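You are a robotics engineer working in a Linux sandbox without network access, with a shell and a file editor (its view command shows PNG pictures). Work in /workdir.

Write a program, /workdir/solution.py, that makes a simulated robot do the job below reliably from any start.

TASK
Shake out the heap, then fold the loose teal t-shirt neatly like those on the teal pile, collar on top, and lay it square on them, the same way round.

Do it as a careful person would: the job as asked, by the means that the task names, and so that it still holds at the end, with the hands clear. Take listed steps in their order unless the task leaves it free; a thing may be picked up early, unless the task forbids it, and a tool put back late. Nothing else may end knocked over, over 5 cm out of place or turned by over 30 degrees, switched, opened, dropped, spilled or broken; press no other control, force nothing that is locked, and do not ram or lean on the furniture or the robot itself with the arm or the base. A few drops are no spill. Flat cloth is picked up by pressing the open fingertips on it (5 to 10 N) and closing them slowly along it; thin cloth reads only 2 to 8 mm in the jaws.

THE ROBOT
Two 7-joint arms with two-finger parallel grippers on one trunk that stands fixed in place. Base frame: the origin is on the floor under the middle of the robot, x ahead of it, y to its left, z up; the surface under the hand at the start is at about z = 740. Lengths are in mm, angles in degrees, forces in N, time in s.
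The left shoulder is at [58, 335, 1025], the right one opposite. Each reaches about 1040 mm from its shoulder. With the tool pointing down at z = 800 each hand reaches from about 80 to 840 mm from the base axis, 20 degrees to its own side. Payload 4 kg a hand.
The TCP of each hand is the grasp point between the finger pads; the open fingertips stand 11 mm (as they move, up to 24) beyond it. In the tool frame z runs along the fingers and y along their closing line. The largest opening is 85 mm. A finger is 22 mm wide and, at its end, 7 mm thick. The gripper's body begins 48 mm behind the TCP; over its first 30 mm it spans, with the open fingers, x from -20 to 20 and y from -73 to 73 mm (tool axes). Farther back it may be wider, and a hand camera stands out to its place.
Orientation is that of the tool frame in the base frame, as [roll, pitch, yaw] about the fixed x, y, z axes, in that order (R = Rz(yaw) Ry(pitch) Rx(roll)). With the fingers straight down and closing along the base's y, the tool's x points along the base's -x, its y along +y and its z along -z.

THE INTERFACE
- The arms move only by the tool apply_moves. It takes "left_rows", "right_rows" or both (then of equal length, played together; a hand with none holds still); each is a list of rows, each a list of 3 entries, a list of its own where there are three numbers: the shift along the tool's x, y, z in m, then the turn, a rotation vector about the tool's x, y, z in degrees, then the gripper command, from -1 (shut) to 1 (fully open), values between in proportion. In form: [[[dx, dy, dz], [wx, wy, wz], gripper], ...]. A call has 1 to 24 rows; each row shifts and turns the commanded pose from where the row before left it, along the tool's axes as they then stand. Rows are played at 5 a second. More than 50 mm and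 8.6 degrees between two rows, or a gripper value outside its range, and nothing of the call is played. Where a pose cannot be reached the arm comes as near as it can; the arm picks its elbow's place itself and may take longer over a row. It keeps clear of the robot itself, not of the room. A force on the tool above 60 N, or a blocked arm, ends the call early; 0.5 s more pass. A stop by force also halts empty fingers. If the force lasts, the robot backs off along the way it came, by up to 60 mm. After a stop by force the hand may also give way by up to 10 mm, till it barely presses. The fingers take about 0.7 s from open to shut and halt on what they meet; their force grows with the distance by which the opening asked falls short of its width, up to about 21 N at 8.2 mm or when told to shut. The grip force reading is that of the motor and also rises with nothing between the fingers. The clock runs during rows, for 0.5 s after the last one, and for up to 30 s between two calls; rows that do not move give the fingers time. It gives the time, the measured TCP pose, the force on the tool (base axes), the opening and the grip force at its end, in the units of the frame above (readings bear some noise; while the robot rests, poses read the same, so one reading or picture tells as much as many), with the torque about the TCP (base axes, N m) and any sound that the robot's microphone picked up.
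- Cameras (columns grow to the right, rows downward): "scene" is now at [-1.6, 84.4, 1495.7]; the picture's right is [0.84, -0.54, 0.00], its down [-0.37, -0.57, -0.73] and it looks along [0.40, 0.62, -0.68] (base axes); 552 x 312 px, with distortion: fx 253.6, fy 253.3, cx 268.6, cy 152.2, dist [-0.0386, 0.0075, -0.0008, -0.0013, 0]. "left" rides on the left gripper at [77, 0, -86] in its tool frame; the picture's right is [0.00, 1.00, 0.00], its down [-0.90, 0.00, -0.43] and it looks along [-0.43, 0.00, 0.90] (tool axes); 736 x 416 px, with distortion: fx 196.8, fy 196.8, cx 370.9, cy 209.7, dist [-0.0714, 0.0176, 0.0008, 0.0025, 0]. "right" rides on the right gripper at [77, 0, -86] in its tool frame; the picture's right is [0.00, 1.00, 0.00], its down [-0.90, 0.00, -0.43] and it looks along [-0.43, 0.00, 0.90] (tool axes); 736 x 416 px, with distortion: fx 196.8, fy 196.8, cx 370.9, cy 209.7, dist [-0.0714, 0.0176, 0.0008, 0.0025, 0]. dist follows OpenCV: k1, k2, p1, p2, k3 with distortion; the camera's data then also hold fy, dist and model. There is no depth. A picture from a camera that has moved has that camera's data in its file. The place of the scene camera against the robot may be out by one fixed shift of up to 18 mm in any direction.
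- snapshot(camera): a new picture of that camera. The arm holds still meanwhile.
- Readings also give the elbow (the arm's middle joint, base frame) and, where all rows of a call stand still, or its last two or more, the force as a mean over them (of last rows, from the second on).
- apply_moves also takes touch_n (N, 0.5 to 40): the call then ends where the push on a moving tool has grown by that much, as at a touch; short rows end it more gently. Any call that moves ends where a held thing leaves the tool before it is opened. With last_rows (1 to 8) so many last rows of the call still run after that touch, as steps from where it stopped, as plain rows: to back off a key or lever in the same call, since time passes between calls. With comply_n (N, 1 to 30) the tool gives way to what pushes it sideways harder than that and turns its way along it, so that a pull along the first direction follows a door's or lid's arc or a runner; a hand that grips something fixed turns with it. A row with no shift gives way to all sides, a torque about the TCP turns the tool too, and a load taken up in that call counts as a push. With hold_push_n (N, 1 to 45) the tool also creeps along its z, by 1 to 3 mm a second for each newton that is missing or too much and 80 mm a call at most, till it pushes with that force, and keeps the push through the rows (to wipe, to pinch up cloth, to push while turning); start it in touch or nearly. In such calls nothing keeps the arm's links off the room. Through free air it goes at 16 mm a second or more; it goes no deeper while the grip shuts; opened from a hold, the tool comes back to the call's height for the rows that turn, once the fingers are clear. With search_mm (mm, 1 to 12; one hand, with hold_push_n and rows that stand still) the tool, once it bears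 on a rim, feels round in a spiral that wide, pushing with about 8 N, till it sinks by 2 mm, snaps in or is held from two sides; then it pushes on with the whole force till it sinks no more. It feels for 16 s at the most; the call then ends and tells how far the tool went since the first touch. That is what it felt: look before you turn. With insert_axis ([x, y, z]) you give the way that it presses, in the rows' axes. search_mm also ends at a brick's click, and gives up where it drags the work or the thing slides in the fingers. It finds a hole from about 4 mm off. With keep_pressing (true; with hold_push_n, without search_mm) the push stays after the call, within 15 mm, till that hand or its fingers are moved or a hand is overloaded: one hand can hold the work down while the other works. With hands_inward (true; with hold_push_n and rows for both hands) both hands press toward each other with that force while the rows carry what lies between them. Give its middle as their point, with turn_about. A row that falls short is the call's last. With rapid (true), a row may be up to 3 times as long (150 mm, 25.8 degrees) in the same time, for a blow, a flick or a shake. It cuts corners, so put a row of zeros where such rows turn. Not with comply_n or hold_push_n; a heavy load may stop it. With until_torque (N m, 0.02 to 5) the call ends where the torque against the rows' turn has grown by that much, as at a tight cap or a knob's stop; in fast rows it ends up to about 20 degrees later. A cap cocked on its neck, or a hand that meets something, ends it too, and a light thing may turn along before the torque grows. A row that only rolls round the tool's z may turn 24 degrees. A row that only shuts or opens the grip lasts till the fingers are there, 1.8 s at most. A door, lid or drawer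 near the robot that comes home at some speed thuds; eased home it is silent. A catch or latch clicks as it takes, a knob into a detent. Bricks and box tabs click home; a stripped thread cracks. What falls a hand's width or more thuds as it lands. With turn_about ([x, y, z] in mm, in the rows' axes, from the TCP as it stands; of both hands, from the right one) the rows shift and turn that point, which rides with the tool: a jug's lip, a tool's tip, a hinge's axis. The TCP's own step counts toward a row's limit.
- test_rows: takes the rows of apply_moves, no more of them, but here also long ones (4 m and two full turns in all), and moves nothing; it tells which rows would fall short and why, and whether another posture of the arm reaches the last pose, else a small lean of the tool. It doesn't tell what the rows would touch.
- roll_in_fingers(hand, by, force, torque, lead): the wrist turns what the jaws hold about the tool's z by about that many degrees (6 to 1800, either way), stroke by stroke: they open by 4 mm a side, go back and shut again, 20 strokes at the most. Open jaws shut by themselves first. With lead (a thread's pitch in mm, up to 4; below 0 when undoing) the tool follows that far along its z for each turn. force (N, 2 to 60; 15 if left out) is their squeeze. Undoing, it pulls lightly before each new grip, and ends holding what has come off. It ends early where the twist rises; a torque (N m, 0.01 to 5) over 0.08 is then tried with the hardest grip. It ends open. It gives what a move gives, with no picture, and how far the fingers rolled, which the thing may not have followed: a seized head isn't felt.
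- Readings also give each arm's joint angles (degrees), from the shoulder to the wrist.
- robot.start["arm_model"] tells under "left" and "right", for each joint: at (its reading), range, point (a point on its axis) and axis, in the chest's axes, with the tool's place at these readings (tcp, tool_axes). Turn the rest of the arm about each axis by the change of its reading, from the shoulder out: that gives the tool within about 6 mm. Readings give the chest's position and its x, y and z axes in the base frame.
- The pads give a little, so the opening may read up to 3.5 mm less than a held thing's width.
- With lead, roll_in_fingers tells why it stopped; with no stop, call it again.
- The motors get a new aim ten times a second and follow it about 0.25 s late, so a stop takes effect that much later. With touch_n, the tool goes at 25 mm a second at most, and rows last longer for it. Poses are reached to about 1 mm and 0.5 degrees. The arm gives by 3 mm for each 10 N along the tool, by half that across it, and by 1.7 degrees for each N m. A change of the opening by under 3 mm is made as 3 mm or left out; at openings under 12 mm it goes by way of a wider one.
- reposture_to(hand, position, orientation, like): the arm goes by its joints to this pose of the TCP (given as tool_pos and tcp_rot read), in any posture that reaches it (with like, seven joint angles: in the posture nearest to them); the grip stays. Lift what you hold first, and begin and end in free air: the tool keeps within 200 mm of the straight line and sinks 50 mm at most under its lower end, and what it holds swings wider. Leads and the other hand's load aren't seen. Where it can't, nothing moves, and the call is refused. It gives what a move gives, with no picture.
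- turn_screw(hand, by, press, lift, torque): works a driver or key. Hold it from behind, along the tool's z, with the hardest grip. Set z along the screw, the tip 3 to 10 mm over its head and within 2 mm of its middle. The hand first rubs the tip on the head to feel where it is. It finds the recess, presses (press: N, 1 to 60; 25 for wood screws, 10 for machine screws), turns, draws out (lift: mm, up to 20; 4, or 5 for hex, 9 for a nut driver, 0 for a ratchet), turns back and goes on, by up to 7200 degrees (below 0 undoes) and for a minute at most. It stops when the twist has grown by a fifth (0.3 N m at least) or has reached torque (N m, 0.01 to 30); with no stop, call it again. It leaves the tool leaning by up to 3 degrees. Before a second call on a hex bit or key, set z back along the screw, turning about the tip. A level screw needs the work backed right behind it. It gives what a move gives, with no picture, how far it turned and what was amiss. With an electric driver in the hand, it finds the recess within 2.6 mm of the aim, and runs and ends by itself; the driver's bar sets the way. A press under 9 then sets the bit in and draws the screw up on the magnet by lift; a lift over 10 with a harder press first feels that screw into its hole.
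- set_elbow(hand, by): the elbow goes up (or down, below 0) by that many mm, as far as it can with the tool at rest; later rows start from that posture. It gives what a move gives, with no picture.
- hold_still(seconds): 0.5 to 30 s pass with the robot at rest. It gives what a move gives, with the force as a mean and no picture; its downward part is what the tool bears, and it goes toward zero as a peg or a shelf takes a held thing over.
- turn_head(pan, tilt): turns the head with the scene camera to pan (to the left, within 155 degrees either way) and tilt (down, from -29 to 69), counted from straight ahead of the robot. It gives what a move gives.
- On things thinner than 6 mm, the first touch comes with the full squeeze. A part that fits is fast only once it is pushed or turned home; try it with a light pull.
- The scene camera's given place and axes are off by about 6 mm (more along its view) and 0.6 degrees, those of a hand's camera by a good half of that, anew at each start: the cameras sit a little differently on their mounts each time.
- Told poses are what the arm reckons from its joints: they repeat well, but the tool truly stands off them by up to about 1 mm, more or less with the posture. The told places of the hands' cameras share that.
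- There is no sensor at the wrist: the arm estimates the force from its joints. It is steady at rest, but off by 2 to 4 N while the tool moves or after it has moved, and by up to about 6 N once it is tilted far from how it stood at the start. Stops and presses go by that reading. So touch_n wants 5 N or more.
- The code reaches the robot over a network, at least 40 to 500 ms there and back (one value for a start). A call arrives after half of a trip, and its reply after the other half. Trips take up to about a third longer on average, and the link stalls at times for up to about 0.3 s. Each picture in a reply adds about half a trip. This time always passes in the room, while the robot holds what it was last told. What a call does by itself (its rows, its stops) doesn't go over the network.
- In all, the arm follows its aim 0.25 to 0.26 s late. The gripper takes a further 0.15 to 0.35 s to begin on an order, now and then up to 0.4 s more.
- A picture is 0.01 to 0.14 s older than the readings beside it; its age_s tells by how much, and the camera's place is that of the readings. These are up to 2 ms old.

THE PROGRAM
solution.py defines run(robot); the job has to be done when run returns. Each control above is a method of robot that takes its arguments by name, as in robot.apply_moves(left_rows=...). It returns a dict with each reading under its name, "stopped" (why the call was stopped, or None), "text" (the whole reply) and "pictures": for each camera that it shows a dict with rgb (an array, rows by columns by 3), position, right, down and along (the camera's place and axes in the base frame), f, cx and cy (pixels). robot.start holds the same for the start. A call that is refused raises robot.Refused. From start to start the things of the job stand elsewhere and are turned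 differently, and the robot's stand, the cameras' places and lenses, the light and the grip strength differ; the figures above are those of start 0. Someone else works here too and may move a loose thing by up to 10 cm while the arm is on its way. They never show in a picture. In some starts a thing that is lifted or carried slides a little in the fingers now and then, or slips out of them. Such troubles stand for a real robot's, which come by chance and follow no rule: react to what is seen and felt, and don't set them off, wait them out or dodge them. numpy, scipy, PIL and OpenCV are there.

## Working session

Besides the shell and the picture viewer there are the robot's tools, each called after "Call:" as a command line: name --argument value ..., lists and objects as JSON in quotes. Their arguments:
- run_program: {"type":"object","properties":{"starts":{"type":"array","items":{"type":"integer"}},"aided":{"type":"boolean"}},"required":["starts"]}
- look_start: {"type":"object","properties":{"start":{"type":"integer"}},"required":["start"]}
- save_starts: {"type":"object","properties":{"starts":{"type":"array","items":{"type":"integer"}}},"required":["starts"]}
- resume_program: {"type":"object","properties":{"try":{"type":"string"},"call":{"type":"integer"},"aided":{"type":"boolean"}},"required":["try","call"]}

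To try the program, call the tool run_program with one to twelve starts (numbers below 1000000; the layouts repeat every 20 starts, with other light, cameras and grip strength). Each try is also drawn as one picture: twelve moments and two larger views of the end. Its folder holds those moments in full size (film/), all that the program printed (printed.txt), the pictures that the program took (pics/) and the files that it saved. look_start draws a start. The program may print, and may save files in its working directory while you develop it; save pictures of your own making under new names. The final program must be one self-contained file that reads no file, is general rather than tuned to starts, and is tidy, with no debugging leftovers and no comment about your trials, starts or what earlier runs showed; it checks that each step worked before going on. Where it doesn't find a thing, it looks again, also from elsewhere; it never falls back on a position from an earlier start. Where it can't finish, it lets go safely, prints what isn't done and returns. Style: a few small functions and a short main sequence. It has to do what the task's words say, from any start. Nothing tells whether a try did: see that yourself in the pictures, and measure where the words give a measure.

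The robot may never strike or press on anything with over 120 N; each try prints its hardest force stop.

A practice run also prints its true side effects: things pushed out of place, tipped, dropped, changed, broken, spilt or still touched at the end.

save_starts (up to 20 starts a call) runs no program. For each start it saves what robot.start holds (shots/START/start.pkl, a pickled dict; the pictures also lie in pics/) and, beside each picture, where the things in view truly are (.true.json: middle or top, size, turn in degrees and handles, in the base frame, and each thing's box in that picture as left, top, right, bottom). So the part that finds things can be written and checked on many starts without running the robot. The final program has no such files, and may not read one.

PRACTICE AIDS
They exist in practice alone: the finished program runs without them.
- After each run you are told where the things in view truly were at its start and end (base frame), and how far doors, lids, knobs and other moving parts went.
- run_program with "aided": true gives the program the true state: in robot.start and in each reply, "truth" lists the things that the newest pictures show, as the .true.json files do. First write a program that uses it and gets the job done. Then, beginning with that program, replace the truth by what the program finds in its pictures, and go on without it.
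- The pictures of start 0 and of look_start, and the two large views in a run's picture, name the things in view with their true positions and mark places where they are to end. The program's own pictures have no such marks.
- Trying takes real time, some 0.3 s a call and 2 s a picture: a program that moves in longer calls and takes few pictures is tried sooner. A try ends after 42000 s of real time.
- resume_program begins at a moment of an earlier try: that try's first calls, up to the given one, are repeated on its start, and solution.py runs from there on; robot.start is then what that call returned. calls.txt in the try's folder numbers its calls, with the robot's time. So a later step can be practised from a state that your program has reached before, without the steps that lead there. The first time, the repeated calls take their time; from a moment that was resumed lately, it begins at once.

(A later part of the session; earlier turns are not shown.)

```bash
cd /workdir/dev; cat main.py
```

```text
"""Shakes out a t-shirt, folds it and lays it on the pile of folded ones."""
import cv2
import numpy as np
from numpy.linalg import norm
from scipy.interpolate import CubicHermiteSpline
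from scipy.spatial.transform import Rotation

HANDS = ('left', 'right')
SHOULDER = {'left': np.array([58., 335., 1025.]), 'right': np.array([58., -335., 1025.])}
UPPER_ARM, FOREARM, HAND = 421, 314, 325       # HAND: from the wrist to the fingertips
ELBOW_WAY = np.array([-.08, .22, 1])           # the elbows stand up and a little to the left
ROOM = np.array([88] * 9 + [78, 66, 57, 52])   # wanted round the points of an arm's skeleton
DOWN = Rotation.from_euler('xyz', [180, 0, 180], degrees=True)
TABLE = 740.5
MIDDLE = 192                                   # y of the work spot, which both hands reach
CELL, CORNER = 2.5, np.array([200., -180.])    # grid of the top views


def mirrored(half):
    return np.array(half + [(x, -y) for x, y in half[::-1]], float)


# Outlines of the shirt: x runs from the hem to the collar, y across.
SHIRT = mirrored([(0, 174), (288, 174), (280, 215), (358, 268), (432, 145), (472, 55), (460, 25)])
BODY = mirrored([(0, 125), (30, 156), (288, 160), (348, 235), (428, 135), (468, 55), (458, 25)])
STRIP = mirrored([(0, 86), (350, 104), (450, 104), (472, 55), (460, 25)])
PACKET = mirrored([(-120, 60), (-114, 93), (-20, 104), (90, 103), (104, 85), (113, 55)])
LENGTH, WIDTH, PILE_HEIGHT = 236, 208, 41
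NIP, GRASP, RELEASE, LIFT = 30, (72, 52, 7, 14), (50, 0, 48), 0


class Trouble(Exception):
    """A step cannot be done."""


def unit(vector):
    return vector / np.maximum(norm(vector, axis=-1, keepdims=True), 1e-9)


def heading(vector):
    return np.degrees(np.arctan2(vector[1], vector[0]))


def turned(points, angle):
    c, s = np.cos(np.radians(angle)), np.sin(np.radians(angle))
    return np.asarray(points, float) @ np.array([[c, s], [-s, c]])


def placed(points, pose):
    return turned(points, pose[2]) + pose[:2]


def local(points, pose):
    return turned(points - pose[:2], -pose[2])


# ---------------------------------------------------------------- arms

def finger_length(opening):
    """How far the fingertips stand beyond the TCP."""
    return np.sqrt(57.15 ** 2 - (opening / 2 - 5) ** 2) - 33.15


def pointing(leans):
    """The way the fingers point. A lean is a level vector, as long as the tilt in degrees."""
    tilt = np.radians(norm(leans, axis=1, keepdims=True))
    return np.hstack([np.radians(leans) * np.sinc(tilt / np.pi), -np.cos(tilt)])


def level(angles):
    return np.stack([np.cos(np.radians(angles)), np.sin(np.radians(angles))], axis=-1)


def strain(hand, tip, leans):
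    """How awkward it is for an arm to reach a point with each of some leans."""
    wrists = tip - HAND * pointing(leans) - SHOULDER[hand]
    cramped = 340 + max(wrists[:, 2].max(), 0) / 4 - norm(wrists[:, :2], axis=1)
    return (np.radians(norm(leans, axis=1)) ** 2 + (np.maximum(norm(wrists, axis=1) - 665, 0) / 45) ** 2
            + (np.maximum(cramped, 0) / 130) ** 2)


def easy_lean(hand, tip):
    leans = np.arange(-35, 66, .25)[:, None] * unit(tip[:2] - SHOULDER[hand][:2])
    return leans[np.argmin(strain(hand, tip[:3], leans))]


def skeleton(hand, tip, yaws, leans):
    """Points along an arm with its elbow up, and its camera, for each yaw and lean."""
    wrist, palm = tip - HAND * pointing(leans), tip - 110 * pointing(leans)
    out, far = unit(wrist - SHOULDER[hand]), norm(wrist - SHOULDER[hand], axis=1, keepdims=True)
    along = np.minimum((far ** 2 + UPPER_ARM ** 2 - FOREARM ** 2) / (2 * far), UPPER_ARM)
    up = unit(ELBOW_WAY - out * (out @ ELBOW_WAY)[:, None])
    elbow = SHOULDER[hand] + along * out + np.sqrt(UPPER_ARM ** 2 - along ** 2) * up
    camera = palm - np.pad(77 * level(yaws), ((0, 0), (0, 1)))
    return np.stack([*np.linspace(SHOULDER[hand], elbow, 5), *np.linspace(elbow, wrist, 5)[1:],
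                     *np.linspace(wrist, palm, 4)[1:], camera], axis=1)


def postures(choices):
    """Of each hand's (tip, yaws, leans, costs) the yaw and lean that keep the arms apart, and the cost."""
    bones = {hand: skeleton(hand, *choice[:3]) for hand, choice in choices.items()}
    costs = {hand: strain(hand, tip, leans) + cost for hand, (tip, _, leans, cost) in choices.items()}
    picks, crowding = {hand: np.argmin(cost) for hand, cost in costs.items()}, 0
    for softness in (160, 70, 40) if len(choices) == 2 else ():
        for hand, other in (HANDS, HANDS[::-1]):
            gaps = norm(bones[hand][:, :, None] - bones[other][picks[other]], axis=3) - ROOM - ROOM[:, None]
            crowded = (np.minimum(gaps.min((1, 2)), 0) / softness) ** 2
            picks[hand] = np.argmin(costs[hand] + crowded)
            crowding = crowded[picks[hand]]
        if crowding == 0:
            break
    return ({hand: (choices[hand][1][i], choices[hand][2][i]) for hand, i in picks.items()},
            crowding + sum(costs[hand][i] for hand, i in picks.items()))


def spot(hand, xy, height, yaw=-180, opening=0, lean=None):
    """A waypoint: fingertip place, yaw, opening, and lean beyond the easy one."""
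    tip = np.array([*xy, TABLE + height])
    bearing = heading(tip - SHOULDER[hand])
    extra = (0, 0) if lean is None else lean - easy_lean(hand, tip)
    return np.array([*tip, np.clip(yaw, bearing - 340, bearing - 20), opening, *extra])


def shifted(way, xy=(0, 0), up=0, opening=None):
    way = way + [*xy, up, 0, 0, 0, 0]
    way[4] = way[4] if opening is None else opening
    return way


def clear_of(hand, way):
    """A waypoint above another one, and off to the hand's own side."""
    return shifted(way, (0, 70 if hand == 'left' else -70), 125)


def tool_pose(hand, way):
    lean = easy_lean(hand, way) + way[5:]
    turn = (Rotation.from_rotvec([lean[1], -lean[0], 0], degrees=True)
            * Rotation.from_euler('z', way[3], degrees=True) * DOWN)
    return way[:3] - turn.apply([0, 0, finger_length(way[4])]), turn


class Arms:
    """Plays waypoints on both arms and keeps track of the commanded poses."""

    def __init__(self, robot):
        self.robot, self.state = robot, robot.start
        self.aim = {hand: self.measured(hand, -160, 85) for hand in HANDS}

    def measured(self, hand, near_yaw, opening):
        turn = Rotation.from_euler('xyz', self.state[hand + '_tcp_rot'], degrees=True)
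        axis = turn.apply([0, 0, 1.])
        lean = unit(axis[:2]) * np.degrees(np.arccos(np.clip(-axis[2], -1, 1)))
        upright = Rotation.from_rotvec([-lean[1], lean[0], 0], degrees=True) * turn * DOWN.inv()
        yaw = (upright.as_rotvec(degrees=True)[2] - near_yaw + 180) % 360 - 180 + near_yaw
        tip = self.state[hand + '_tool_pos'] + axis * finger_length(opening)
        return np.array([*tip, yaw, opening, *(lean - easy_lean(hand, tip))])

    def holding(self, hands=HANDS):
        return all(self.state[hand + '_grip_width'] > 0.8 for hand in hands)

    def push(self, hand):
        return self.state[hand + '_wrist_force'][2]

    def tips(self):
        """Where the left and the right fingertips are: x, y and height."""
        return np.array([self.aim[hand][:3] - (0, 0, TABLE) for hand in HANDS])

    def raise_elbows(self):
        """Brings elbows that have drifted to one side back over their arms."""
        for hand in HANDS * 2:
            aside = turned(self.state[hand + '_elbow'][:2] - SHOULDER[hand][:2], -heading(self.aim[hand][:3] - SHOULDER[hand]))
            if abs(aside[1]) > 55:
                self.state = self.robot.set_elbow(hand=hand, by=100)

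    def rows(self, hand, start, end, count):
        ways = np.linspace(start, end, count + 1)
        poses = [tool_pose(hand, way) for way in ways]
        return [[(turn.inv().apply(there - here) / 1000).round(6).tolist(),
                 (turn.inv() * next_turn).as_rotvec(degrees=True).round(4).tolist(),
                 float(np.clip(way[4] / 42.5 - 1, -1, 1))]
                for (here, turn), (there, next_turn), way in zip(poses, poses[1:], ways[1:])]

    def plan(self, ways, step, grip_step):
        """The rows that lead through the waypoints, with the aims after each."""
        at, plan = self.aim, []
        limits = np.array([step / 1000, 12 if step > 49 else 8.4])
        for ends in zip(*ways.values()):
            ends = dict(zip(ways, ends))
            count, need = 0, max(1, *(abs(ends[h][4] - at[h][4]) / grip_step for h in ways))
            while need > count:
                count = int(np.ceil(need))
                rows = {h: self.rows(h, at[h], ends[h], count) for h in ways}
                need = count * max((norm(row[:2], axis=1) / limits).max() for h in ways for row in rows[h])
            plan += [{h: (rows[h][i], at[h] + (ends[h] - at[h]) * (i + 1) / count) for h in ways}
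                     for i in range(count)]
            at = ends
        return plan

    def move(self, ways, step=80, grip_step=85, **options):
        """Moves hands together through their waypoints; tells whether nothing stopped them."""
        if step > 49:
            options['rapid'] = True
        plan = self.plan(ways, step, grip_step)
        while plan:
            part, plan = plan[:24], plan[24:]
            self.state = self.robot.apply_moves(**{h + '_rows': [p[h][0] for p in part] for h in ways}, **options)
            for hand in ways:
                aim = part[-1][hand][1]
                now = self.measured(hand, aim[3], aim[4])
                resting = aim[2] < TABLE + 25 and norm(now[:4] - aim[:4]) < 9
                self.aim[hand] = aim if resting and not self.state['stopped'] else now
            if self.state['stopped']:
                return False
        return True

    def reach(self, ways, **options):
        """As move, but tries once more after a stop; tells whether the hands got there."""
        if not self.move(ways, **options):
            self.move({hand: way[-1:] for hand, way in ways.items()}, **options)
        return all(norm(self.aim[hand][:3] - way[-1][:3]) < 12 for hand, way in ways.items())


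# ---------------------------------------------------------------- seeing

def top_view(picture, height):
    """The picture as seen from straight above, on a level plane; rows run along y."""
    x, y = np.meshgrid(np.arange(350) * CELL + CORNER[0], np.arange(560) * CELL + CORNER[1])
    rays = np.dstack([x, y, np.full(x.shape, TABLE + height)]) - picture['position']
    depth = np.maximum(rays @ picture['along'], 1)
    u, v = rays @ picture['right'] / depth, rays @ picture['down'] / depth
    k1, k2, p1, p2, k3 = picture['dist']
    r2 = u * u + v * v
    gain = 1 + r2 * (k1 + r2 * (k2 + r2 * k3))
    cols = (u * gain + 2 * p1 * u * v + p2 * (r2 + 2 * u * u)) * picture['f'] + picture['cx']
    rows = (v * gain + 2 * p2 * u * v + p1 * (r2 + 2 * v * v)) * picture['fy'] + picture['cy']
    return cv2.remap(picture['rgb'], np.float32(cols), np.float32(rows), cv2.INTER_LINEAR)


def disc(radius):
    size = 2 * round(radius / CELL) + 1
    return cv2.getStructuringElement(cv2.MORPH_ELLIPSE, (size, size))


def outlines(mask):
    return cv2.findContours(mask, cv2.RETR_EXTERNAL, cv2.CHAIN_APPROX_NONE)[0]


class Patch:
    """One piece of teal cloth in a top view: its rim, its inside and its print, as points."""

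    def __init__(self, contour, printed):
        mask = cv2.drawContours(np.zeros(printed.shape, np.uint8), [contour], 0, 1, -1)
        self.rim = max(outlines(mask), key=len)[:, 0] * CELL + CORNER
        self.inside = np.argwhere(mask)[:, ::-1] * CELL + CORNER
        self.print = np.argwhere(cv2.erode(mask, disc(8)) & printed)[:, ::-1] * CELL + CORNER
        self.centre = self.inside.mean(0)
        self.area = len(self.inside) * CELL ** 2
        self.face_up = len(self.print) * CELL ** 2 > 700

    def corner(self, near, outward):
        """The point of the rim around a place that juts out farthest in a direction."""
        away = norm(self.rim - near, axis=1)
        jut = self.rim @ unit(outward) - 0.25 * away
        return self.rim[np.argmax(np.where(away < max(60, away.min() + 15), jut, -np.inf))]

    def inward(self, point):
        return unit(self.inside[norm(self.inside - point, axis=1) < 45].mean(0) - point)

    def sides(self, pose, x):
        """The least and the greatest y of the rim around an x, in the frame of a pose."""
        rim = local(self.rim, pose)
        away = np.abs(rim[:, 0] - x)
        return np.percentile(rim[away < away.min() + 15, 1], [15, 85])


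def patches(picture, height=3, folded=False):
    """The teal things in a picture. The print of a folded shirt runs to its edge, so its hull is taken."""
    view = top_view(picture, height).astype(np.float32)
    grey = np.median(view[view.min(2) > 30], axis=0)
    red, green, blue = cv2.split(cv2.GaussianBlur(view * (grey.mean() / grey), (0, 0), 0.8))
    cyan = (green + blue) / 2
    teal = cv2.morphologyEx(np.uint8(cyan - red > 0.26 * cyan + 4), cv2.MORPH_OPEN, disc(3))
    printed = (teal == 0) & (red > 1.7 * np.median(red[teal > 0]))
    found = [c for c in outlines(cv2.morphologyEx(teal, cv2.MORPH_CLOSE, disc(8))) if cv2.contourArea(c) * CELL ** 2 > 9000]
    return [Patch(cv2.convexHull(c) if folded else c, printed) for c in found]


def distance_map(outline):
    """Distance from an outline, above zero outside of it, on a grid of 2 mm round the origin."""
    mask = cv2.fillPoly(np.zeros((800, 800), np.uint8), [np.int32(np.round(outline / 2 + 400))], 1)
    return 2 * (cv2.distanceTransform(1 - mask, cv2.DIST_L2, 5) - cv2.distanceTransform(mask, cv2.DIST_L2, 5))


def read_map(grid, points):
    index = np.clip(np.int32(points / 2 + 400.5), 0, 799)
    return grid[index[..., 1], index[..., 0]]


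def fit(patch, outline, guess=None):
    """The pose (x, y, angle) at which an outline follows most of a patch's rim, and that share."""
    gaps = distance_map(outline)
    middle = np.argwhere(gaps < 0)[:, ::-1].mean(0) * 2 - 800
    rim = patch.rim[::max(1, len(patch.rim) // 150)]
    centre, angle = (patch.centre, 0) if guess is None else (placed(middle, guess), guess[2])
    for step, turns in ((16, np.arange(0, 360, 5) if guess is None else np.arange(-15, 16, 5)),
                        (5, np.arange(-6, 7, 1.5)), (1.5, np.arange(-2, 2.1, .5))):
        reward = np.exp(-(gaps / (9 + step)) ** 2) - np.clip(gaps / 60 - .15, 0, .6)
        shifts = np.mgrid[-5:6, -5:6].reshape(2, -1).T * step
        scores = np.array([read_map(reward, turned(rim - centre - shifts[:, None], -angle - turn) + middle).mean(1)
                           for turn in turns])
        i, j = np.unravel_index(np.argmax(scores), scores.shape)
        centre, angle = centre + shifts[j], angle + turns[i]
    return np.array([*(centre - turned(middle, angle)), (angle + 180) % 360 - 180]), scores.max()


def misfit(patch, outline, pose):
    """How far a patch sticks out of an outline, and how far it falls short of it."""
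    edge = np.concatenate([np.linspace(a, b, 12) for a, b in zip(outline, np.roll(outline, 1, 0))])
< truncated lines 319-385 >
..., up=np.clip((arms.push(hand) - idle[hand] - force) / 3, -3.5, 12))
    shut = {h: shifted(p, gather[h], opening=0) for h, p in press.items()}
    arms.reach({h: [shifted(press[h], opening=opening * .82), shut[h], shut[h]] for h in press},
               step=25, grip_step=opening / 4.9)
    arms.reach({h: [shifted(shut[h], up=25)] for h in press}, step=26)
    if not arms.holding(press):
        let_go(arms, press)
        return False
    return True


def let_go(arms, hands=HANDS, away=(0, 0)):
    """Opens the fingers, strokes the pinched edge away from the rest of the cloth and lifts them."""
    sweep, rise, opening = RELEASE
    note('release', corners=[*arms.tips()[:, :2], np.multiply(away, 100)], sweep=sweep, rise=rise, opening=opening,
         h=arms.tips()[0, 2], nip=NIP)
    ends = {h: shifted(arms.aim[h], np.multiply(away, sweep), rise, opening) for h in hands}
    arms.reach({h: [shifted(arms.aim[h], opening=20), (shifted(arms.aim[h], opening=20) + end) / 2, end, end, shifted(end, up=48), clear_of(h, end)]
                for h, end in ends.items()}, step=49)


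def carry(arms, path, **options):
    """Leads both hands through steps of (left tip, right tip); they turn with the line between them."""
    ways, start = {hand: [] for hand in HANDS}, heading(np.subtract(*arms.tips()))
    for tips in path:
        turn, choices = (heading(tips[0] - tips[1]) - start + 180) % 360 - 180, {}
        for hand, tip in zip(HANDS, tips + (0, 0, TABLE)):
            leans = np.mgrid[-30:31:3, -30:31:3].reshape(2, -1).T + easy_lean(hand, tip)
            choices[hand] = (tip, np.full(len(leans), arms.aim[hand][3] + turn), leans, 0)
        for (hand, (yaw, lean)), tip in zip(postures(choices)[0].items(), tips):
            ways[hand].append(spot(hand, tip[:2], tip[2], yaw, 0, lean))
    return arms.reach(ways, **options) and arms.holding()


def bar(x, y, angle, height, span, rise=0):
    """The two tips at the ends of a line that runs along y at angle 0; the left one is higher by rise."""
    half = np.array([*turned((0, np.sqrt(span ** 2 - rise ** 2)), angle), rise]) / 2
    return np.array([x, y, height]) + [half, -half]


def skew(left, right):
    return (heading(left - right) + 90) % 360 - 180


def laid_out(points, pose, height):
    """Tips at a height over points in the frame of a pose."""
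    return np.c_[placed(points, pose), np.broadcast_to(height, len(points))]


# ---------------------------------------------------------------- shaking out

def pick_heap(arms, centre, heights=(45, 30, 15, 4)):
    """Nips a few layers at the top of a heap with the left hand."""
    for height in heights:
        way = spot('left', centre, height, -180, 45)
        shut = shifted(way, opening=0)
        arms.reach({'left': [shifted(way, up=90)]})
        arms.reach({'left': [way, shut, shut, shut, shifted(shut, up=90)]}, step=45, grip_step=23)
        if arms.holding(['left']):
            return True
    return False


def trail(arms):
    """Shakes the shirt out from the left hand and trails it on the table, its lowest tip first."""
    top, end = np.array([850, 440]), np.array([360, -20])
    arms.reach({'left': [spot('left', (arms.aim['left'][:2] + top) / 2, 420), spot('left', top - (60, 0), 560)]})
    arms.reach({'left': [spot('left', top - (60, y), 560) for y in (120, 0, 120, 0)]}, step=125)
    arms.reach({'left': [spot('left', top, 500), spot('left', end + (top - end) * .25, 60), spot('left', end, 12 + LIFT)]},
               step=65)
    let_go(arms, ['left'], unit(end - top))


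def spread_yaws(edges):
    return skew(edges[0][0], edges[1][0]) / 2 - np.array([175, 140])


def awkward(edges):
    """How hard it is to take two edges, the first with the left hand, and to spread the shirt by them."""
    return 60 * square_on(edges, spread_yaws(edges))[1] + 4 * max(abs(skew(edges[0][0], edges[1][0])) - 100, 0)


def spread(arms, edges, length=0, rise=0, slant=0, depth=36):
    """Lifts the shirt by two edges, drawn at least a length apart, shakes it and draws it onto the table."""
    if not pinch(arms, edges, spread_yaws(edges), depth=depth):
        return
    left, right = arms.tips()[:, :2]
    span = norm(left - right) + max(length - norm(edges[0][0] - edges[1][0]), 0)
    low = np.array([*(left + right) / 2, skew(left, right), 30, norm(left - right), 0])
    high = np.array([720, MIDDLE, 0, 510, span, rise])
    carry(arms, [bar(*(low + (high - low) * (f, f, f, f ** .7, f, f))) for f in (.2, .45, .7, 1)])
    carry(arms, [bar(*(high + (x, 0, 0, x / 3, 0, 0))) for x in (-110, 0, -110, 0)], step=125)
    carry(arms, [bar(x, MIDDLE, slant, height, span, rise * height / 470)
                 for x, height in ((880, 470), (880, 460), (468, 50), (364, 9 + LIFT))], step=60)
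    let_go(arms, HANDS, (-1, 0))


# Places to pinch on the shirt's side y > 0: where they lie, the way they jut, a step along the edge, inward.
MARKS = {'sleeve': [(358, 268), (0, 1), (0, 0), (0, -1)],
         'shoulder': [(400, 198), (5, 3), (0, 0), (-1, 0)],
         'side': [(0, 174), (-1, 1), (14, 0), (0, -1)],
         'hem': [(0, 174), (-1, 1), (0, -14), (1, 0)]}


def find_marks(patch, pose, marks, shrink=1):
    """The (edge, inward) at each (name, side) of the shirt, and how far they lie out of place."""
    edges, off = [], 0
    for name, side in marks:
        due, outward, aside, inward = turned(np.multiply(MARKS[name], (1, side)) * [(shrink, 1), *[(1, 1)] * 3], pose[2])
        corner = patch.corner(due + pose[:2], outward)
        edges.append((corner + aside, inward))
        off += max(norm(corner - due - pose[:2]) - 15, 0)
    return edges, off


def best_hold(patch, pose, shrink, taken):
    """Of a shirt that lies fairly open: the hold that brings it nearest to face down, collar to the left."""
    holds = []
    for side in (1, -1):
        face = side * (-1 if patch.face_up else 1)
        for name, marks, detour, how in (
                ('side %d' % face, [('sleeve', side), ('side', side)], 50 * (face < 0), (358, 40, 9)),
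                ('top', [('shoulder', side), ('shoulder', -side)], TOP + 30 * (face > 0), (400, 0, 0)),
                ('hem', [('hem', side), ('hem', -side)], HEM + 30 * (face > 0), (325, 0, 0))):
            edges, off = find_marks(patch, pose, marks, shrink)
            holds.append((off + detour + awkward(edges) + 45 * taken[-3:].count(name), name, edges, how))
    return min(holds, key=lambda hold: hold[0])[1:]


def next_corners(patch, taken):
    """The corners to lift a crumpled shirt by, so that it opens further: none, one or two."""
    apart = norm(patch.rim[:, None] - patch.rim, axis=2)
    ends = patch.rim[list(np.unravel_index(np.argmax(apart), apart.shape))]
    depth = np.abs((patch.rim - ends[0]) @ turned(unit(ends[1] - ends[0]), 90))
    if apart.max() < 380 and taken[-1:] != ['heap']:
        return 'heap', []
    if depth.max() > 180 and apart.max() > 470 and taken[-2:] != ['corner'] * 2:
        far = patch.rim[np.argmax(depth)]
        return 'corner', [far, min(ends, key=lambda end: abs(norm(end - far) - 370))]
    if taken[-1:] == ['tip'] and apart.max() > 480:
        return 'ends', list(ends)
    return 'tip', [max(ends, key=sum)]


def open_up(arms, patch, taken):
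    """Lifts, shakes and lays the shirt once, by the hold that opens it most; gives the hold's name."""
    pose, score, shrink = max(((*fit(patch, SHIRT * (k, 1)), k) for k in (1, .9, .8)), key=lambda found: found[1])
    if patch.area > 125000 or (score > .45 and patch.area > 100000):
        name, edges, how = best_hold(patch, pose, shrink, taken)
        note('hold %s' % name, corners=[edge[0] for edge in edges], score=score, shrink=shrink, cost=awkward(edges))
        spread(arms, edges, *how, NIP)
        return name
    name, corners = next_corners(patch, taken)
    edges = [(corner, patch.inward(corner)) for corner in corners]
    note('hold %s' % name, corners=corners, score=score)
    if len(edges) == 2:
        spread(arms, min(edges, edges[::-1], key=awkward), 372)
    elif pinch(arms, edges, [-170]) if edges else pick_heap(arms, patch.centre):
        trail(arms)
    return name


def pull_hem(arms, patch, pose):
    """Draws the hem of a shirt that lies collar to the left straight and taut."""
    edges = find_marks(patch, pose, [('hem', -1), ('hem', 1)])[0]
    note('hold pull', corners=[edge[0] for edge in edges])
    if pinch(arms, edges, (-180, -180), depth=NIP):
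        neck = local(patch.rim, pose)[:, 0].max()
        goal = np.array([(neck - 490 + NIP, -160), (neck - 490 + NIP, 160)])
        carry(arms, [laid_out(goal + (x, 0), pose, height) for x, height in ((45, 70), (12, 40), (0, 9 + LIFT))], step=35)
        let_go(arms, HANDS, turned((-1, 0), pose[2]))


def lay_flat(arms, pile):
    """Works the shirt until it lies flat and face down, collar to the left; gives its patch and pose."""
    taken = []
    for attempt in range(LAYS):
        patch = find_shirt(arms, pile)
        pose, score = fit(patch, SHIRT)
        out, short = misfit(patch, SHIRT, pose)[0], misfit(patch, BODY, pose)[1]
        yoke = misfit(patch, BODY[BODY[:, 0] > 300], pose)[1]
        note('lay', patch, pose, SHIRT, score=score, out=out, short=short, yoke=yoke, area=patch.area, up=patch.face_up)
        allowed = 11 + 3 * sum(name[:4] in ('side', 'pull') for name in taken)
        ready = not patch.face_up and abs(pose[2] - 90) < 20 and max(out - 4, yoke) < allowed
        if ready and short < allowed:
            return patch, pose
        if ready and short < 65 and taken[-1:] != ['pull']:
            pull_hem(arms, patch, pose)
            taken.append('pull')
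        else:
            taken.append(open_up(arms, patch, taken))
    raise Trouble('the shirt would not lie flat')


# ---------------------------------------------------------------- folding

def swing(arms, goals, rise):
    """Carries what the hands hold over in an arc, sets it down and lets go; tells whether it got there."""
    starts = arms.tips()
    path = []
    for angle in np.linspace(0, np.pi, 9)[1:]:
        tips = starts + (goals - starts) * (1 - np.cos(angle)) / 2
        arc = rise * norm(goals - starts, axis=1) / 2 * np.sin(angle) ** (1.5 if angle > 1.6 else 1)
        path.append(np.c_[tips[:, :2], np.maximum(arc, goals[:, 2] + 12 * (angle < 3))])
    done = carry(arms, path, step=45)
    let_go(arms, HANDS, unit((goals - starts).sum(0)[:2]))
    return done


def fold_side(arms, patch, pose, side):
    """Folds a side with its sleeve onto the back."""
    edges = find_marks(patch, pose, [('sleeve', side), ('side', side)])[0]
    if not pinch(arms, edges, (-120, -120), depth=NIP):
        return False
    held = local(arms.tips()[:, :2], pose)
    goals = np.c_[held[:, 0], side * (NIP + np.array([-32, 20]))]
    return swing(arms, laid_out(goals, pose, np.array([16 + 6 * (side > 0), 12]) + LIFT), .8)


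def end_edges(patch, pose, way, places, limit=np.inf):
    """The (edge, inward) at some y on the hem end (way -1) or the collar end (1) of a folded shirt."""
    rim = local(patch.rim, pose)
    ends = [rim[np.argmax(way * rim[:, 0] - 10 * np.maximum(np.abs(rim[:, 1] - y) - 5, 0)), 0] for y in places]
    return [(placed((min(np.mean(ends), limit), y), pose), turned((-way, 0), pose[2])) for y in places]


def fold_half(arms, patch, pose):
    """Draws the strip by its hem into reach of both hands and folds the hem up to the collar.

    Gives the pose of the folded shirt, or None."""
    places = patch.sides(pose, 35) + (15, -15)
    if not pinch(arms, end_edges(patch, pose, -1, places), (-180, -180), 48, NIP + 4, 4, 11):
        return None
    held = local(arms.tips()[:, :2], pose)
    drag = (placed((472, 0), pose)[1] - 175) / np.sin(np.radians(pose[2]))
    pose = np.array([*placed((-drag, 0), pose), pose[2]])
    carry(arms, [laid_out(held, pose, 25)], step=30)
    goals = np.c_[[450 - NIP] * 2, places - places.mean()]
    swing(arms, laid_out(goals, pose, 22 + LIFT), .9)
    return np.array([*placed((352, 0), pose), pose[2]])


def slide_pile(arms, pose, goal):
    """Pushes the pile sideways with the open left hand, on a smooth curve from one pose to another."""
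    side = np.sign(local(pose[:2], goal)[1])
    span = norm(goal[:2] - pose[:2])
    ends = [turned((0, -side * span), end[2]) for end in (pose, goal)]
    curve = CubicHermiteSpline([0, 1], [pose[:2], goal[:2]], ends)

    def behind(part, gap=0):
        ahead = unit(curve(part, 1))
        angle = (heading(ahead) + side * 90 + 180) % 360 - 180
        point = curve(part) - ahead * (WIDTH / 2 + 11 + gap)
        leans = np.arange(0 if side > 0 else 6, 45)[:, None] * turned((0, 1), angle)
        lean = leans[np.argmin(strain('left', np.array([*point, TABLE]), leans))]
        return spot('left', point, 6 + 11 * np.sin(np.radians(norm(lean))), angle - 90, 85, lean)

    first, last = behind(0, 35), behind(1, 35)
    arms.reach({'left': [shifted(first, up=140), shifted(first, up=70)]})
    arms.reach({'left': [first, behind(0, 10)]}, step=30)
    arms.reach({'left': [behind(part) for part in np.linspace(0, 1, int(span / 22) + 2)]}, step=30)
    arms.reach({'left': [last, shifted(last, up=140)]}, step=49)


def work_pose(home):
    """Where the pile is to stand while the shirt is laid on it, in reach of both hands."""
    run = home[1] - 350
    straight = home[0] + run * np.tan(np.radians(home[2]))
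    wanted = np.degrees(np.arctan2(np.clip(straight, 450, 500) - home[0], run))
    bearing = home[2] + np.clip(wanted - home[2], -run / 22, run / 22)
    return np.array([home[0] + run * np.tan(np.radians(bearing)), 350, 2 * bearing - home[2]])


def put_on_pile(arms, patch, pose, pile, across, collar):
    """Lifts the folded shirt by its open end and lays it on the pile, fold first and turned over."""
    if not pinch(arms, end_edges(patch, pose, 1, (-across, across), local(collar, pose)[0]), (-180, -180), *GRASP):
        return False
    peek('left', 'right')
    held, fold = local(arms.tips()[:, :2], pose), local(patch.rim, pose)[:, 0].min()
    hang, span = held[:, 0].mean() - fold, norm(held[0] - held[1])
    carry(arms, [laid_out(held - (hang * (1 - np.cos(a)), 0), pose, 25 + hang * np.sin(a))
                 for a in np.radians([20, 45, 70, 90])], step=45)
    top = PILE_HEIGHT + hang + 30
    here = np.array([*placed((fold, 0), pose), pose[2] - 180, top, span])
    there = np.array([*placed((-LENGTH / 2 - 25, 0), pile), pile[2], top, span])
    carry(arms, [bar(*step) for step in np.linspace(here, there, 5)], step=45)
    peek('scene')
    done = carry(arms, [bar(*placed((-LENGTH / 2 + x, 0), pile), pile[2], PILE_HEIGHT + height, span) for x, height in
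                        ((-15, hang - 5), (hang * .5, hang * .62), (hang - 25, 45), (hang - 4, 18 + LIFT))], step=35)
    peek('scene')
    let_go(arms, HANDS, turned((1, 0), pile[2]))
    return done


TOP, HEM, LAYS = 90, 90, 14


def peek(*cameras):
    pass


def note(*things, **named):
    pass
```

```bash
cd /workdir/dev; sed -n 315,390p main.py; cat hook.py x1.py; cat tv.py fin.py strip.py b.sh r.sh
```

```text
def misfit(patch, outline, pose):
    """How far a patch sticks out of an outline, and how far it falls short of it."""
    edge = np.concatenate([np.linspace(a, b, 12) for a, b in zip(outline, np.roll(outline, 1, 0))])
    return (read_map(distance_map(outline), local(patch.rim, pose)).max(),
            read_map(distance_map(local(patch.rim, pose)), edge).max())


def look(arms, over=(480, 230), height=500):
    """Takes the hands out of the way and a picture from above with the left one."""
    arms.reach({'left': [spot('left', over, height, -180, 85)],
                'right': [spot('right', (520, min(over[1] - 330, -130)), 230, -180, 85)]})
    arms.raise_elbows()
    return arms.robot.snapshot(camera='left')['pictures']['left']


def pile_pose(patch):
    """The pose of a folded shirt, its angle toward the collar; the print lies by the fold."""
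    toward = heading(patch.centre - patch.print.mean(0))
    return fit(patch, PACKET, np.array([*patch.centre, toward]))[0]


def find_pile(arms, near=None):
    """The pile's patch and pose: of the teal things, the one most like a folded shirt."""
    views = [((470, 520), 500), ((420, 680), 450), ((520, 300), 500)]
    for over, height in views if near is None else [(near[:2] - (25, 0), 330)] + views:
        found = [(p, pile_pose(p)) for p in patches(look(arms, over, height), PILE_HEIGHT - 8, True) if p.face_up]
        found = [(sum(misfit(p, PACKET, pose)), p, pose) for p, pose in found
                 if near is None or norm(pose[:2] - near[:2]) < 150]
        if found and min(f[0] for f in found) < 70:
            return min(found, key=lambda f: f[0])[1:]
    raise Trouble('the pile is not to be seen')


def find_shirt(arms, pile, height=3, folded=False):
    for over in ((480, 230), (420, 150), (560, 400)):
        found = [p for p in patches(look(arms, over), height, folded) if norm(p.centre - pile[:2]) > 140]
        if found:
            return max(found, key=lambda patch: patch.area)
    raise Trouble('the loose shirt is not to be seen')


# ---------------------------------------------------------------- handling cloth

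def square_on(edges, yaws):
    """Postures near given yaws in which level fingertips close across each (edge, inward), and their cost."""
    choices = {}
    for hand, (edge, inward), liked in zip(HANDS, edges, yaws):
        yaw, tilt = np.mgrid[-330:-29:5, -44:45:4].reshape(2, -1)
        yaw = yaw + heading(edge - SHOULDER[hand][:2])
        askew = np.sin(np.radians(yaw + 90 - heading(inward)))
        choices[hand] = (np.array([*(edge + 20 * inward), TABLE]), yaw, tilt[:, None] * level(yaw),
                         2.5 * askew ** 2 + ((yaw - liked) / 260) ** 2)
    return postures(choices)


def pinch(arms, edges, yaws, opening=42, depth=36, dip=0, force=9):
    """Presses on the cloth inside of each (edge, inward) and gathers it; tells whether all hands hold it."""
    press, gather = {}, {}
    for (hand, (yaw, lean)), (edge, inward) in zip(square_on(edges, yaws)[0].items(), edges):
        closing = turned([0, 1], yaw)
        closing *= closing @ inward
        gather[hand] = closing * opening / 2
        height = 3 + 11 * np.sin(np.radians(norm(lean))) + opening / 2 * np.sin(np.radians(dip))
        press[hand] = spot(hand, edge + inward * depth - gather[hand], height, yaw, opening, lean + dip * closing)
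    if not arms.reach({h: [clear_of(h, p), shifted(p, up=70), *[shifted(p, up=30)] * 2] for h, p in press.items()}):
        return False
    idle = {hand: arms.push(hand) for hand in press}
    arms.move({h: [shifted(p, up=8), p, p] for h, p in press.items()}, step=25)
    for hand in press:
        press[hand] = shifted(press[hand], up=np.clip((arms.push(hand) - idle[hand] - force) / 3, -3.5, 12))
    shut = {h: shifted(p, gather[h], opening=0) for h, p in press.items()}
    arms.reach({h: [shifted(press[h], opening=opening * .82), shut[h], shut[h]] for h in press},
               step=25, grip_step=opening / 4.9)
    arms.reach({h: [shifted(shut[h], up=25)] for h in press}, step=26)
    if not arms.holding(press):


# ---- development hooks
import os, re, time
LOG = open('log.txt', 'w', buffering=1); START = int(re.search(r'start(\d+)', os.getcwd()).group(1)); SEEN = {'n': 0}
def log(*a, end='\n'): print(*a, file=LOG, end=end)
def ints(v): return ' '.join('%d' % round(float(x)) for x in np.ravel(v))
class Logged:
    def __init__(s, robot): s.r = robot; s.start = robot.start; s.Refused = robot.Refused; s.t = 0; s.n = 0
    def __getattr__(s, name):
        def call(**kw):
            t = time.time(); r = getattr(s.r, name)(**kw); s.n += 1
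            if name == 'snapshot':
                SEEN['pic'] = r['pictures'][kw['camera']]; log('c%d snap' % s.n, end=' ')
                for x in r.get('truth') or []:
                    if x['name'] == 'teal t-shirt': SEEN['truth'] = x; log('truth', [ints(c) for c in x['own_corners']], 'neck', ints(x['neck']), 'open', x['lies_open'], 'top', x.get('top_z'), end=' ')
                    elif x['name'].startswith('folded'): log('pile', ints(x['centre']), x['yaw'] + 90, end=' ')
                log(); return r
            log('c%d' % s.n, name[:9] * (name != 'apply_moves'), len(kw.get('left_rows', kw.get('right_rows', []))), 'real %.0f dt %.1f t %.0f' % (time.time() - t, r['time'] - s.t, r['time']), end=' '); s.t = r['time']
            for h in HANDS:
                if h + '_rows' in kw or kw.get('hand') == h: log('|', h[0].upper(), ints(r[h + '_tool_pos']), 'F', ints(r[h + '_wrist_force']), 'w', r[h + '_grip_width'], 'q', ints(r[h + '_joint angles']), end=' ')
            extra = [l for l in r.get('text', '').split('\n') if l and not re.match(r'(time|left_|right_|chest|head|left joints|right joints|taken|truth|pictures)', l)]
            log(); extra and log('   NOTE', ' / '.join(extra)[:260]); return r
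        return call
def note(what, patch=None, pose=None, outline=None, corners=None, **named):
    log('##', what, '' if pose is None else ints(pose), '' if corners is None else [ints(c) for c in corners], ' '.join('%s=%.2f' % kv for kv in named.items()))
    px = lambda p: np.int32((np.asarray(p) - CORNER) / CELL)
    if patch is not None:
        SEEN['n'] += 1; im = SEEN['im'] = top_view(SEEN['pic'], named.get('z', 3)).copy(); SEEN['c'] = patch.centre; SEEN['text'] = '%d.%d %s ' % (START, SEEN['n'], what) + ' '.join(('%.2f' if k == 'score' else '%.0f') % named[k] for k in ('score', 'out', 'short') if k in named)
        if outline is not None:
            for a, b in zip(outline, np.roll(outline, 1, 0)):
                for p in px(placed(np.linspace(a, b, 2 + int(norm(a - b) / 7)), pose)): im[p[1] % 560, p[0] % 350] = 255, 60, 60
        for i, c in enumerate(SEEN.get('truth', {}).get('own_corners', [])): cv2.circle(im, tuple(map(int, px(c[:2]))), 2, (255, 160, 0) if i < 2 else (255, 0, 255), -1)
    if 'im' in SEEN and what != 'release' and (patch is not None or corners is not None):
        for c in corners if corners is not None else []: cv2.circle(SEEN['im'], tuple(map(int, px(c))), 6, (255, 255, 0), 1)
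        j = int(np.clip((SEEN['c'][1] + 180) / CELL - 150, 0, 260)); im = np.ascontiguousarray(SEEN['im'][j:j + 300, 10:290].transpose(1, 0, 2)[::-1, ::-1])
        cv2.putText(im, SEEN['text'], (3, 13), 0, .45, (255, 255, 0)); cv2.imwrite('v%02d.png' % SEEN['n'], im[..., ::-1])
def peek(*cameras):
    keep = SEEN.get('pic')
    for c in cameras: SEEN['robot'].snapshot(camera=c)
    SEEN['pic'] = keep


STYLES = [((14, 0, 48), 0), ((52, 0, 48), 0), ((52, 14, 48), 0), ((14, 0, 48), 14), ((55, 0, 20), 0), ((52, 0, 48), 10)]
def vary(style=None, nip=None):
    global RELEASE, LIFT, NIP
    RELEASE, LIFT = STYLES[RS.randint(6) if style is None else style % 6]; NIP = nip or [26, 36][RS.randint(2)]
def run(robot):
    global GRASP, TOP, HEM, RS, find_shirt
    RS = np.random.RandomState(START); GRASP = [(72, 54, 7, 14), (64, 44, 7, 14)][START // 6 % 2]; TOP, HEM = [(80, 120), (120, 80)][START % 2]
    arms = Arms(Logged(robot)); SEEN['robot'] = arms.robot; arms.robot.turn_head(pan=18, tilt=48); plain = find_shirt
    def find_shirt(*a): vary(); return plain(*a)
    try: job(arms)
    except Trouble as e: log('TROUBLE', e)
    except Exception:
        import traceback; log(traceback.format_exc())
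def show(name, patch, outline, pose, z, refit=True):
    pose, score = fit(patch, outline, pose) if refit else (pose, 0); out, short = misfit(patch, outline, pose); q = local(patch.rim, pose)
    note(name, patch, pose, outline, score=score, out=out, short=short, z=z, x0=q[:, 0].min(), x1=q[:, 0].max(), y0=q[:, 1].min(), y1=q[:, 1].max())
    log('   sides', [ints(patch.sides(pose, x)) for x in ((35, 130, 240, 330, 420) if outline is not PACKET else (-90, 0, 70))]); return pose
def job(arms):
    p, home = find_pile(arms); note('pile', p, home, PACKET, z=33)
    patch, pose = lay_flat(arms, home); log('FLAT', SEEN['n'])
    for side in (-1, 1):
        for k in range(3):
            vary(START + (side > 0) * 3, [26, 36][START // 6 % 2]); done = fold_side(arms, patch, pose, side)
            patch = find_shirt(arms, home, 5)
            if done: break
        show('side', patch, SHIRT, pose, 5, False)
    pose = show('strip', patch, STRIP, pose, 5); across = np.clip(np.ptp(patch.sides(pose, 35)) / 2 - 13, 58, 76)
    for k in range(2):
        vary(START + 1, [36, 26][START // 6 % 2]); guess = fold_half(arms, patch, pose)
        if guess is not None: break
        patch = find_shirt(arms, home, 5)
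    patch = max(patches(look(arms, guess[:2] - (45, 0), 330), 12, True), key=lambda p: -norm(p.centre - guess[:2])); pose = show('packet', patch, PACKET, guess, 12); log('guess', ints(guess), 'across', across)
    p, home = find_pile(arms, home); show('home', p, PACKET, home, 33, False)
    goal = work_pose(home); log('goal', ints(goal)); slide_pile(arms, home, goal)
    p, pile = find_pile(arms, goal); show('work', p, PACKET, pile, 33, False)
    for k in range(2):
        vary(START + 2)
        if put_on_pile(arms, patch, pose, pile, across, placed((120, 0), guess)): break
        patch = find_shirt(arms, pile, 12, True)
    for name, at in (('laid', pile), ('back', home)):
        if name == 'back': slide_pile(arms, pile, home)
        p = min(patches(look(arms, at[:2] - (25, 0), 330), 52, True), key=lambda p: norm(p.centre - at[:2])); show(name, p, PACKET, at, 52, False)
import sys,glob,re,json,cv2,numpy as np,importlib.util
sp=importlib.util.spec_from_file_location('m','/workdir/dev/main.py'); m=importlib.util.module_from_spec(sp); sp.loader.exec_module(m)
def load(f):
    p=json.load(open(f[:-4]+'.json')); p={k:(np.array(v) if isinstance(v,list) else v) for k,v in p.items()}; p['rgb']=cv2.imread(f)[...,::-1].copy(); return p
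def lays(run,s):
    "pictures of the lay notes, in order, with truth"
    d=f'/workdir/runs/{run}_start{s}'; F=sorted(f for f in glob.glob(d+'/pics/*.png') if '/000_' not in f); k=-1; out=[]; n=0
    for l in open(d+'/log.txt'):
        if ' snap' in l: k+=1; t=l
        if l.startswith('##') and not l.startswith(('## hold','## release')): n+=1; out.append((n,l.split()[1],F[k],t))
    return out
def crop(p,pose,z=5,k=1.,box=(-60,540,-330,330)):
    u,v=np.meshgrid(np.arange(box[2],box[3],k),np.arange(box[1],box[0],-k)); xy=m.placed(np.dstack([v,-u]),np.array(pose,float))
    import geo
    q=geo.project(p,np.c_[xy.reshape(-1,2),np.full(u.size,740.5+z)]).reshape(*u.shape,2).astype(np.float32)
    return cv2.remap(p['rgb'],q[...,0],q[...,1],cv2.INTER_CUBIC)
if __name__=='__main__':
    R=[]
    for a in sys.argv[2:]:
        s,n=map(int,a.split('.')); e=[x for x in lays(sys.argv[1],s) if x[0]==n][0]; p=load(e[2]); P=max(m.patches(p),key=lambda q:q.area); pose,_=m.fit(P,m.SHIRT)
        im=crop(p,pose); im=np.clip(im*(120/np.median(im)),0,255).astype(np.uint8)
        for g in range(0,501,100): im[540-g,::4]=255,255,0
        for g in range(-300,301,100): im[::4,330+g]=255,255,0
        cv2.polylines(im,[np.int32(np.c_[330-m.SHIRT[:,1],540-m.SHIRT[:,0]])],True,(255,60,60)); cv2.putText(im,a,(5,20),0,.6,(255,255,0)); R.append(im)
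    R+=[R[0]*0]*(-len(R)%3); cv2.imwrite('/tmp/a.jpg',np.vstack([np.hstack(R[i:i+3]) for i in range(0,len(R),3)])[...,::-1])
# fin.py RUN starts.. : rectified strip / packet / back views
import sys,re,tv,cv2,numpy as np
m=tv.m; run=sys.argv[1]; kinds=sys.argv[2].split(','); R=[]
for s in sys.argv[3:]:
    L=tv.lays(run,s); N=[l for l in open(f'/workdir/runs/{run}_start{s}/log.txt') if l.startswith('##') and not l.startswith(('## hold','## release'))]
    for kind in kinds:
        k=[i for i,e in enumerate(L) if e[1]==kind]
        if not k: continue
        e=L[k[-1]]; pose=np.array(list(map(float,N[k[-1]].split()[2:5]))); z={'strip':6,'lay':3,'packet':16,'work':38,'home':38}.get(kind,56); K=float(__import__('os').environ.get('K',1))
        box={'strip':(-25,495,-140,140),'lay':(-40,500,-290,290)}.get(kind,(-160,160,-150,150)); im=tv.crop(tv.load(e[2]),pose,z,K,box); im=np.clip(im*(122/np.median(im[im.min(2)>20])),0,255).astype(np.uint8)
        O={'strip':m.STRIP,'lay':m.SHIRT}.get(kind,m.PACKET); px=lambda q:np.int32(np.c_[-box[2]-q[:,1],box[1]-q[:,0]]/K)
        for a,b in zip(O,np.roll(O,1,0)):
            for p in px(np.linspace(a,b,2+int(np.linalg.norm(a-b)/5))): im[p[1],p[0]]=255,60,60
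        q=re.search(r"truth (\[.*?\]) neck (\S+ \S+)",e[3])
        if q:
            c=np.array([list(map(float,x.split()))[:2] for x in eval(q[1])+[q[2]]])
            for i,p in enumerate(px(m.local(c,pose))): cv2.circle(im,tuple(map(int,p)),2,[(255,160,0),(255,0,255),(255,255,255)][i//2],-1)
        cv2.putText(im,'%s %s'%(s,kind),(3,14),0,.5,(255,255,0)); R.append(im)
rows=[[]]
for im in R:
    if sum(i.shape[1] for i in rows[-1])+im.shape[1]>1910: rows.append([])
    rows[-1].append(im)
rows=[np.hstack([np.pad(i,((0,max(j.shape[0] for j in r)-i.shape[0]),(0,0),(0,0))) for i in r]) for r in rows]; w=max(r.shape[1] for r in rows)
cv2.imwrite('/tmp/a.jpg',np.vstack([np.pad(r,((0,0),(0,w-r.shape[1]),(0,0))) for r in rows])[...,::-1],[1,92])
import sys,glob,cv2,numpy as np
# strip.py 'dirpattern%s' n.. [-a from] : rows of the v*.png notes
pat=sys.argv[1]; rows=[]; cols=8
for n in sys.argv[2:]:
    n,_,rng=n.partition(':'); L=[cv2.imread(f) for f in sorted(glob.glob(pat%n+'/v*.png'))]
    if rng: a,_,b=rng.partition(':'); L=L[int(a):int(b) if b else None]
    for i in range(0,len(L),cols): rows.append(np.hstack(L[i:i+cols]))
w=max(r.shape[1] for r in rows); im=np.vstack([np.pad(r,((0,0),(0,w-r.shape[1]),(0,0))) for r in rows]); k=min(1,1900/w,1500/im.shape[0])
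cv2.imwrite('/tmp/a.jpg',cv2.resize(im,None,fx=k,fy=k,interpolation=3))
cd /workdir/dev; cat main.py hook.py ${1:-x1.py} > /tmp/p.py
# r.sh N.. : local runs, two at a time
cd /workdir/dev; for n in "$@"; do rm -rf /tmp/sim/start$n; done
printf '%s\n' "$@" | xargs -P 2 -I{} sh -c 'python sim.py /tmp/p.py {} > /tmp/o{}.txt 2>&1'
for n in "$@"; do tail -n ${T:-6} /tmp/o$n.txt | cut -c1-130; done; python strip.py /tmp/sim/start%s "$@"
```

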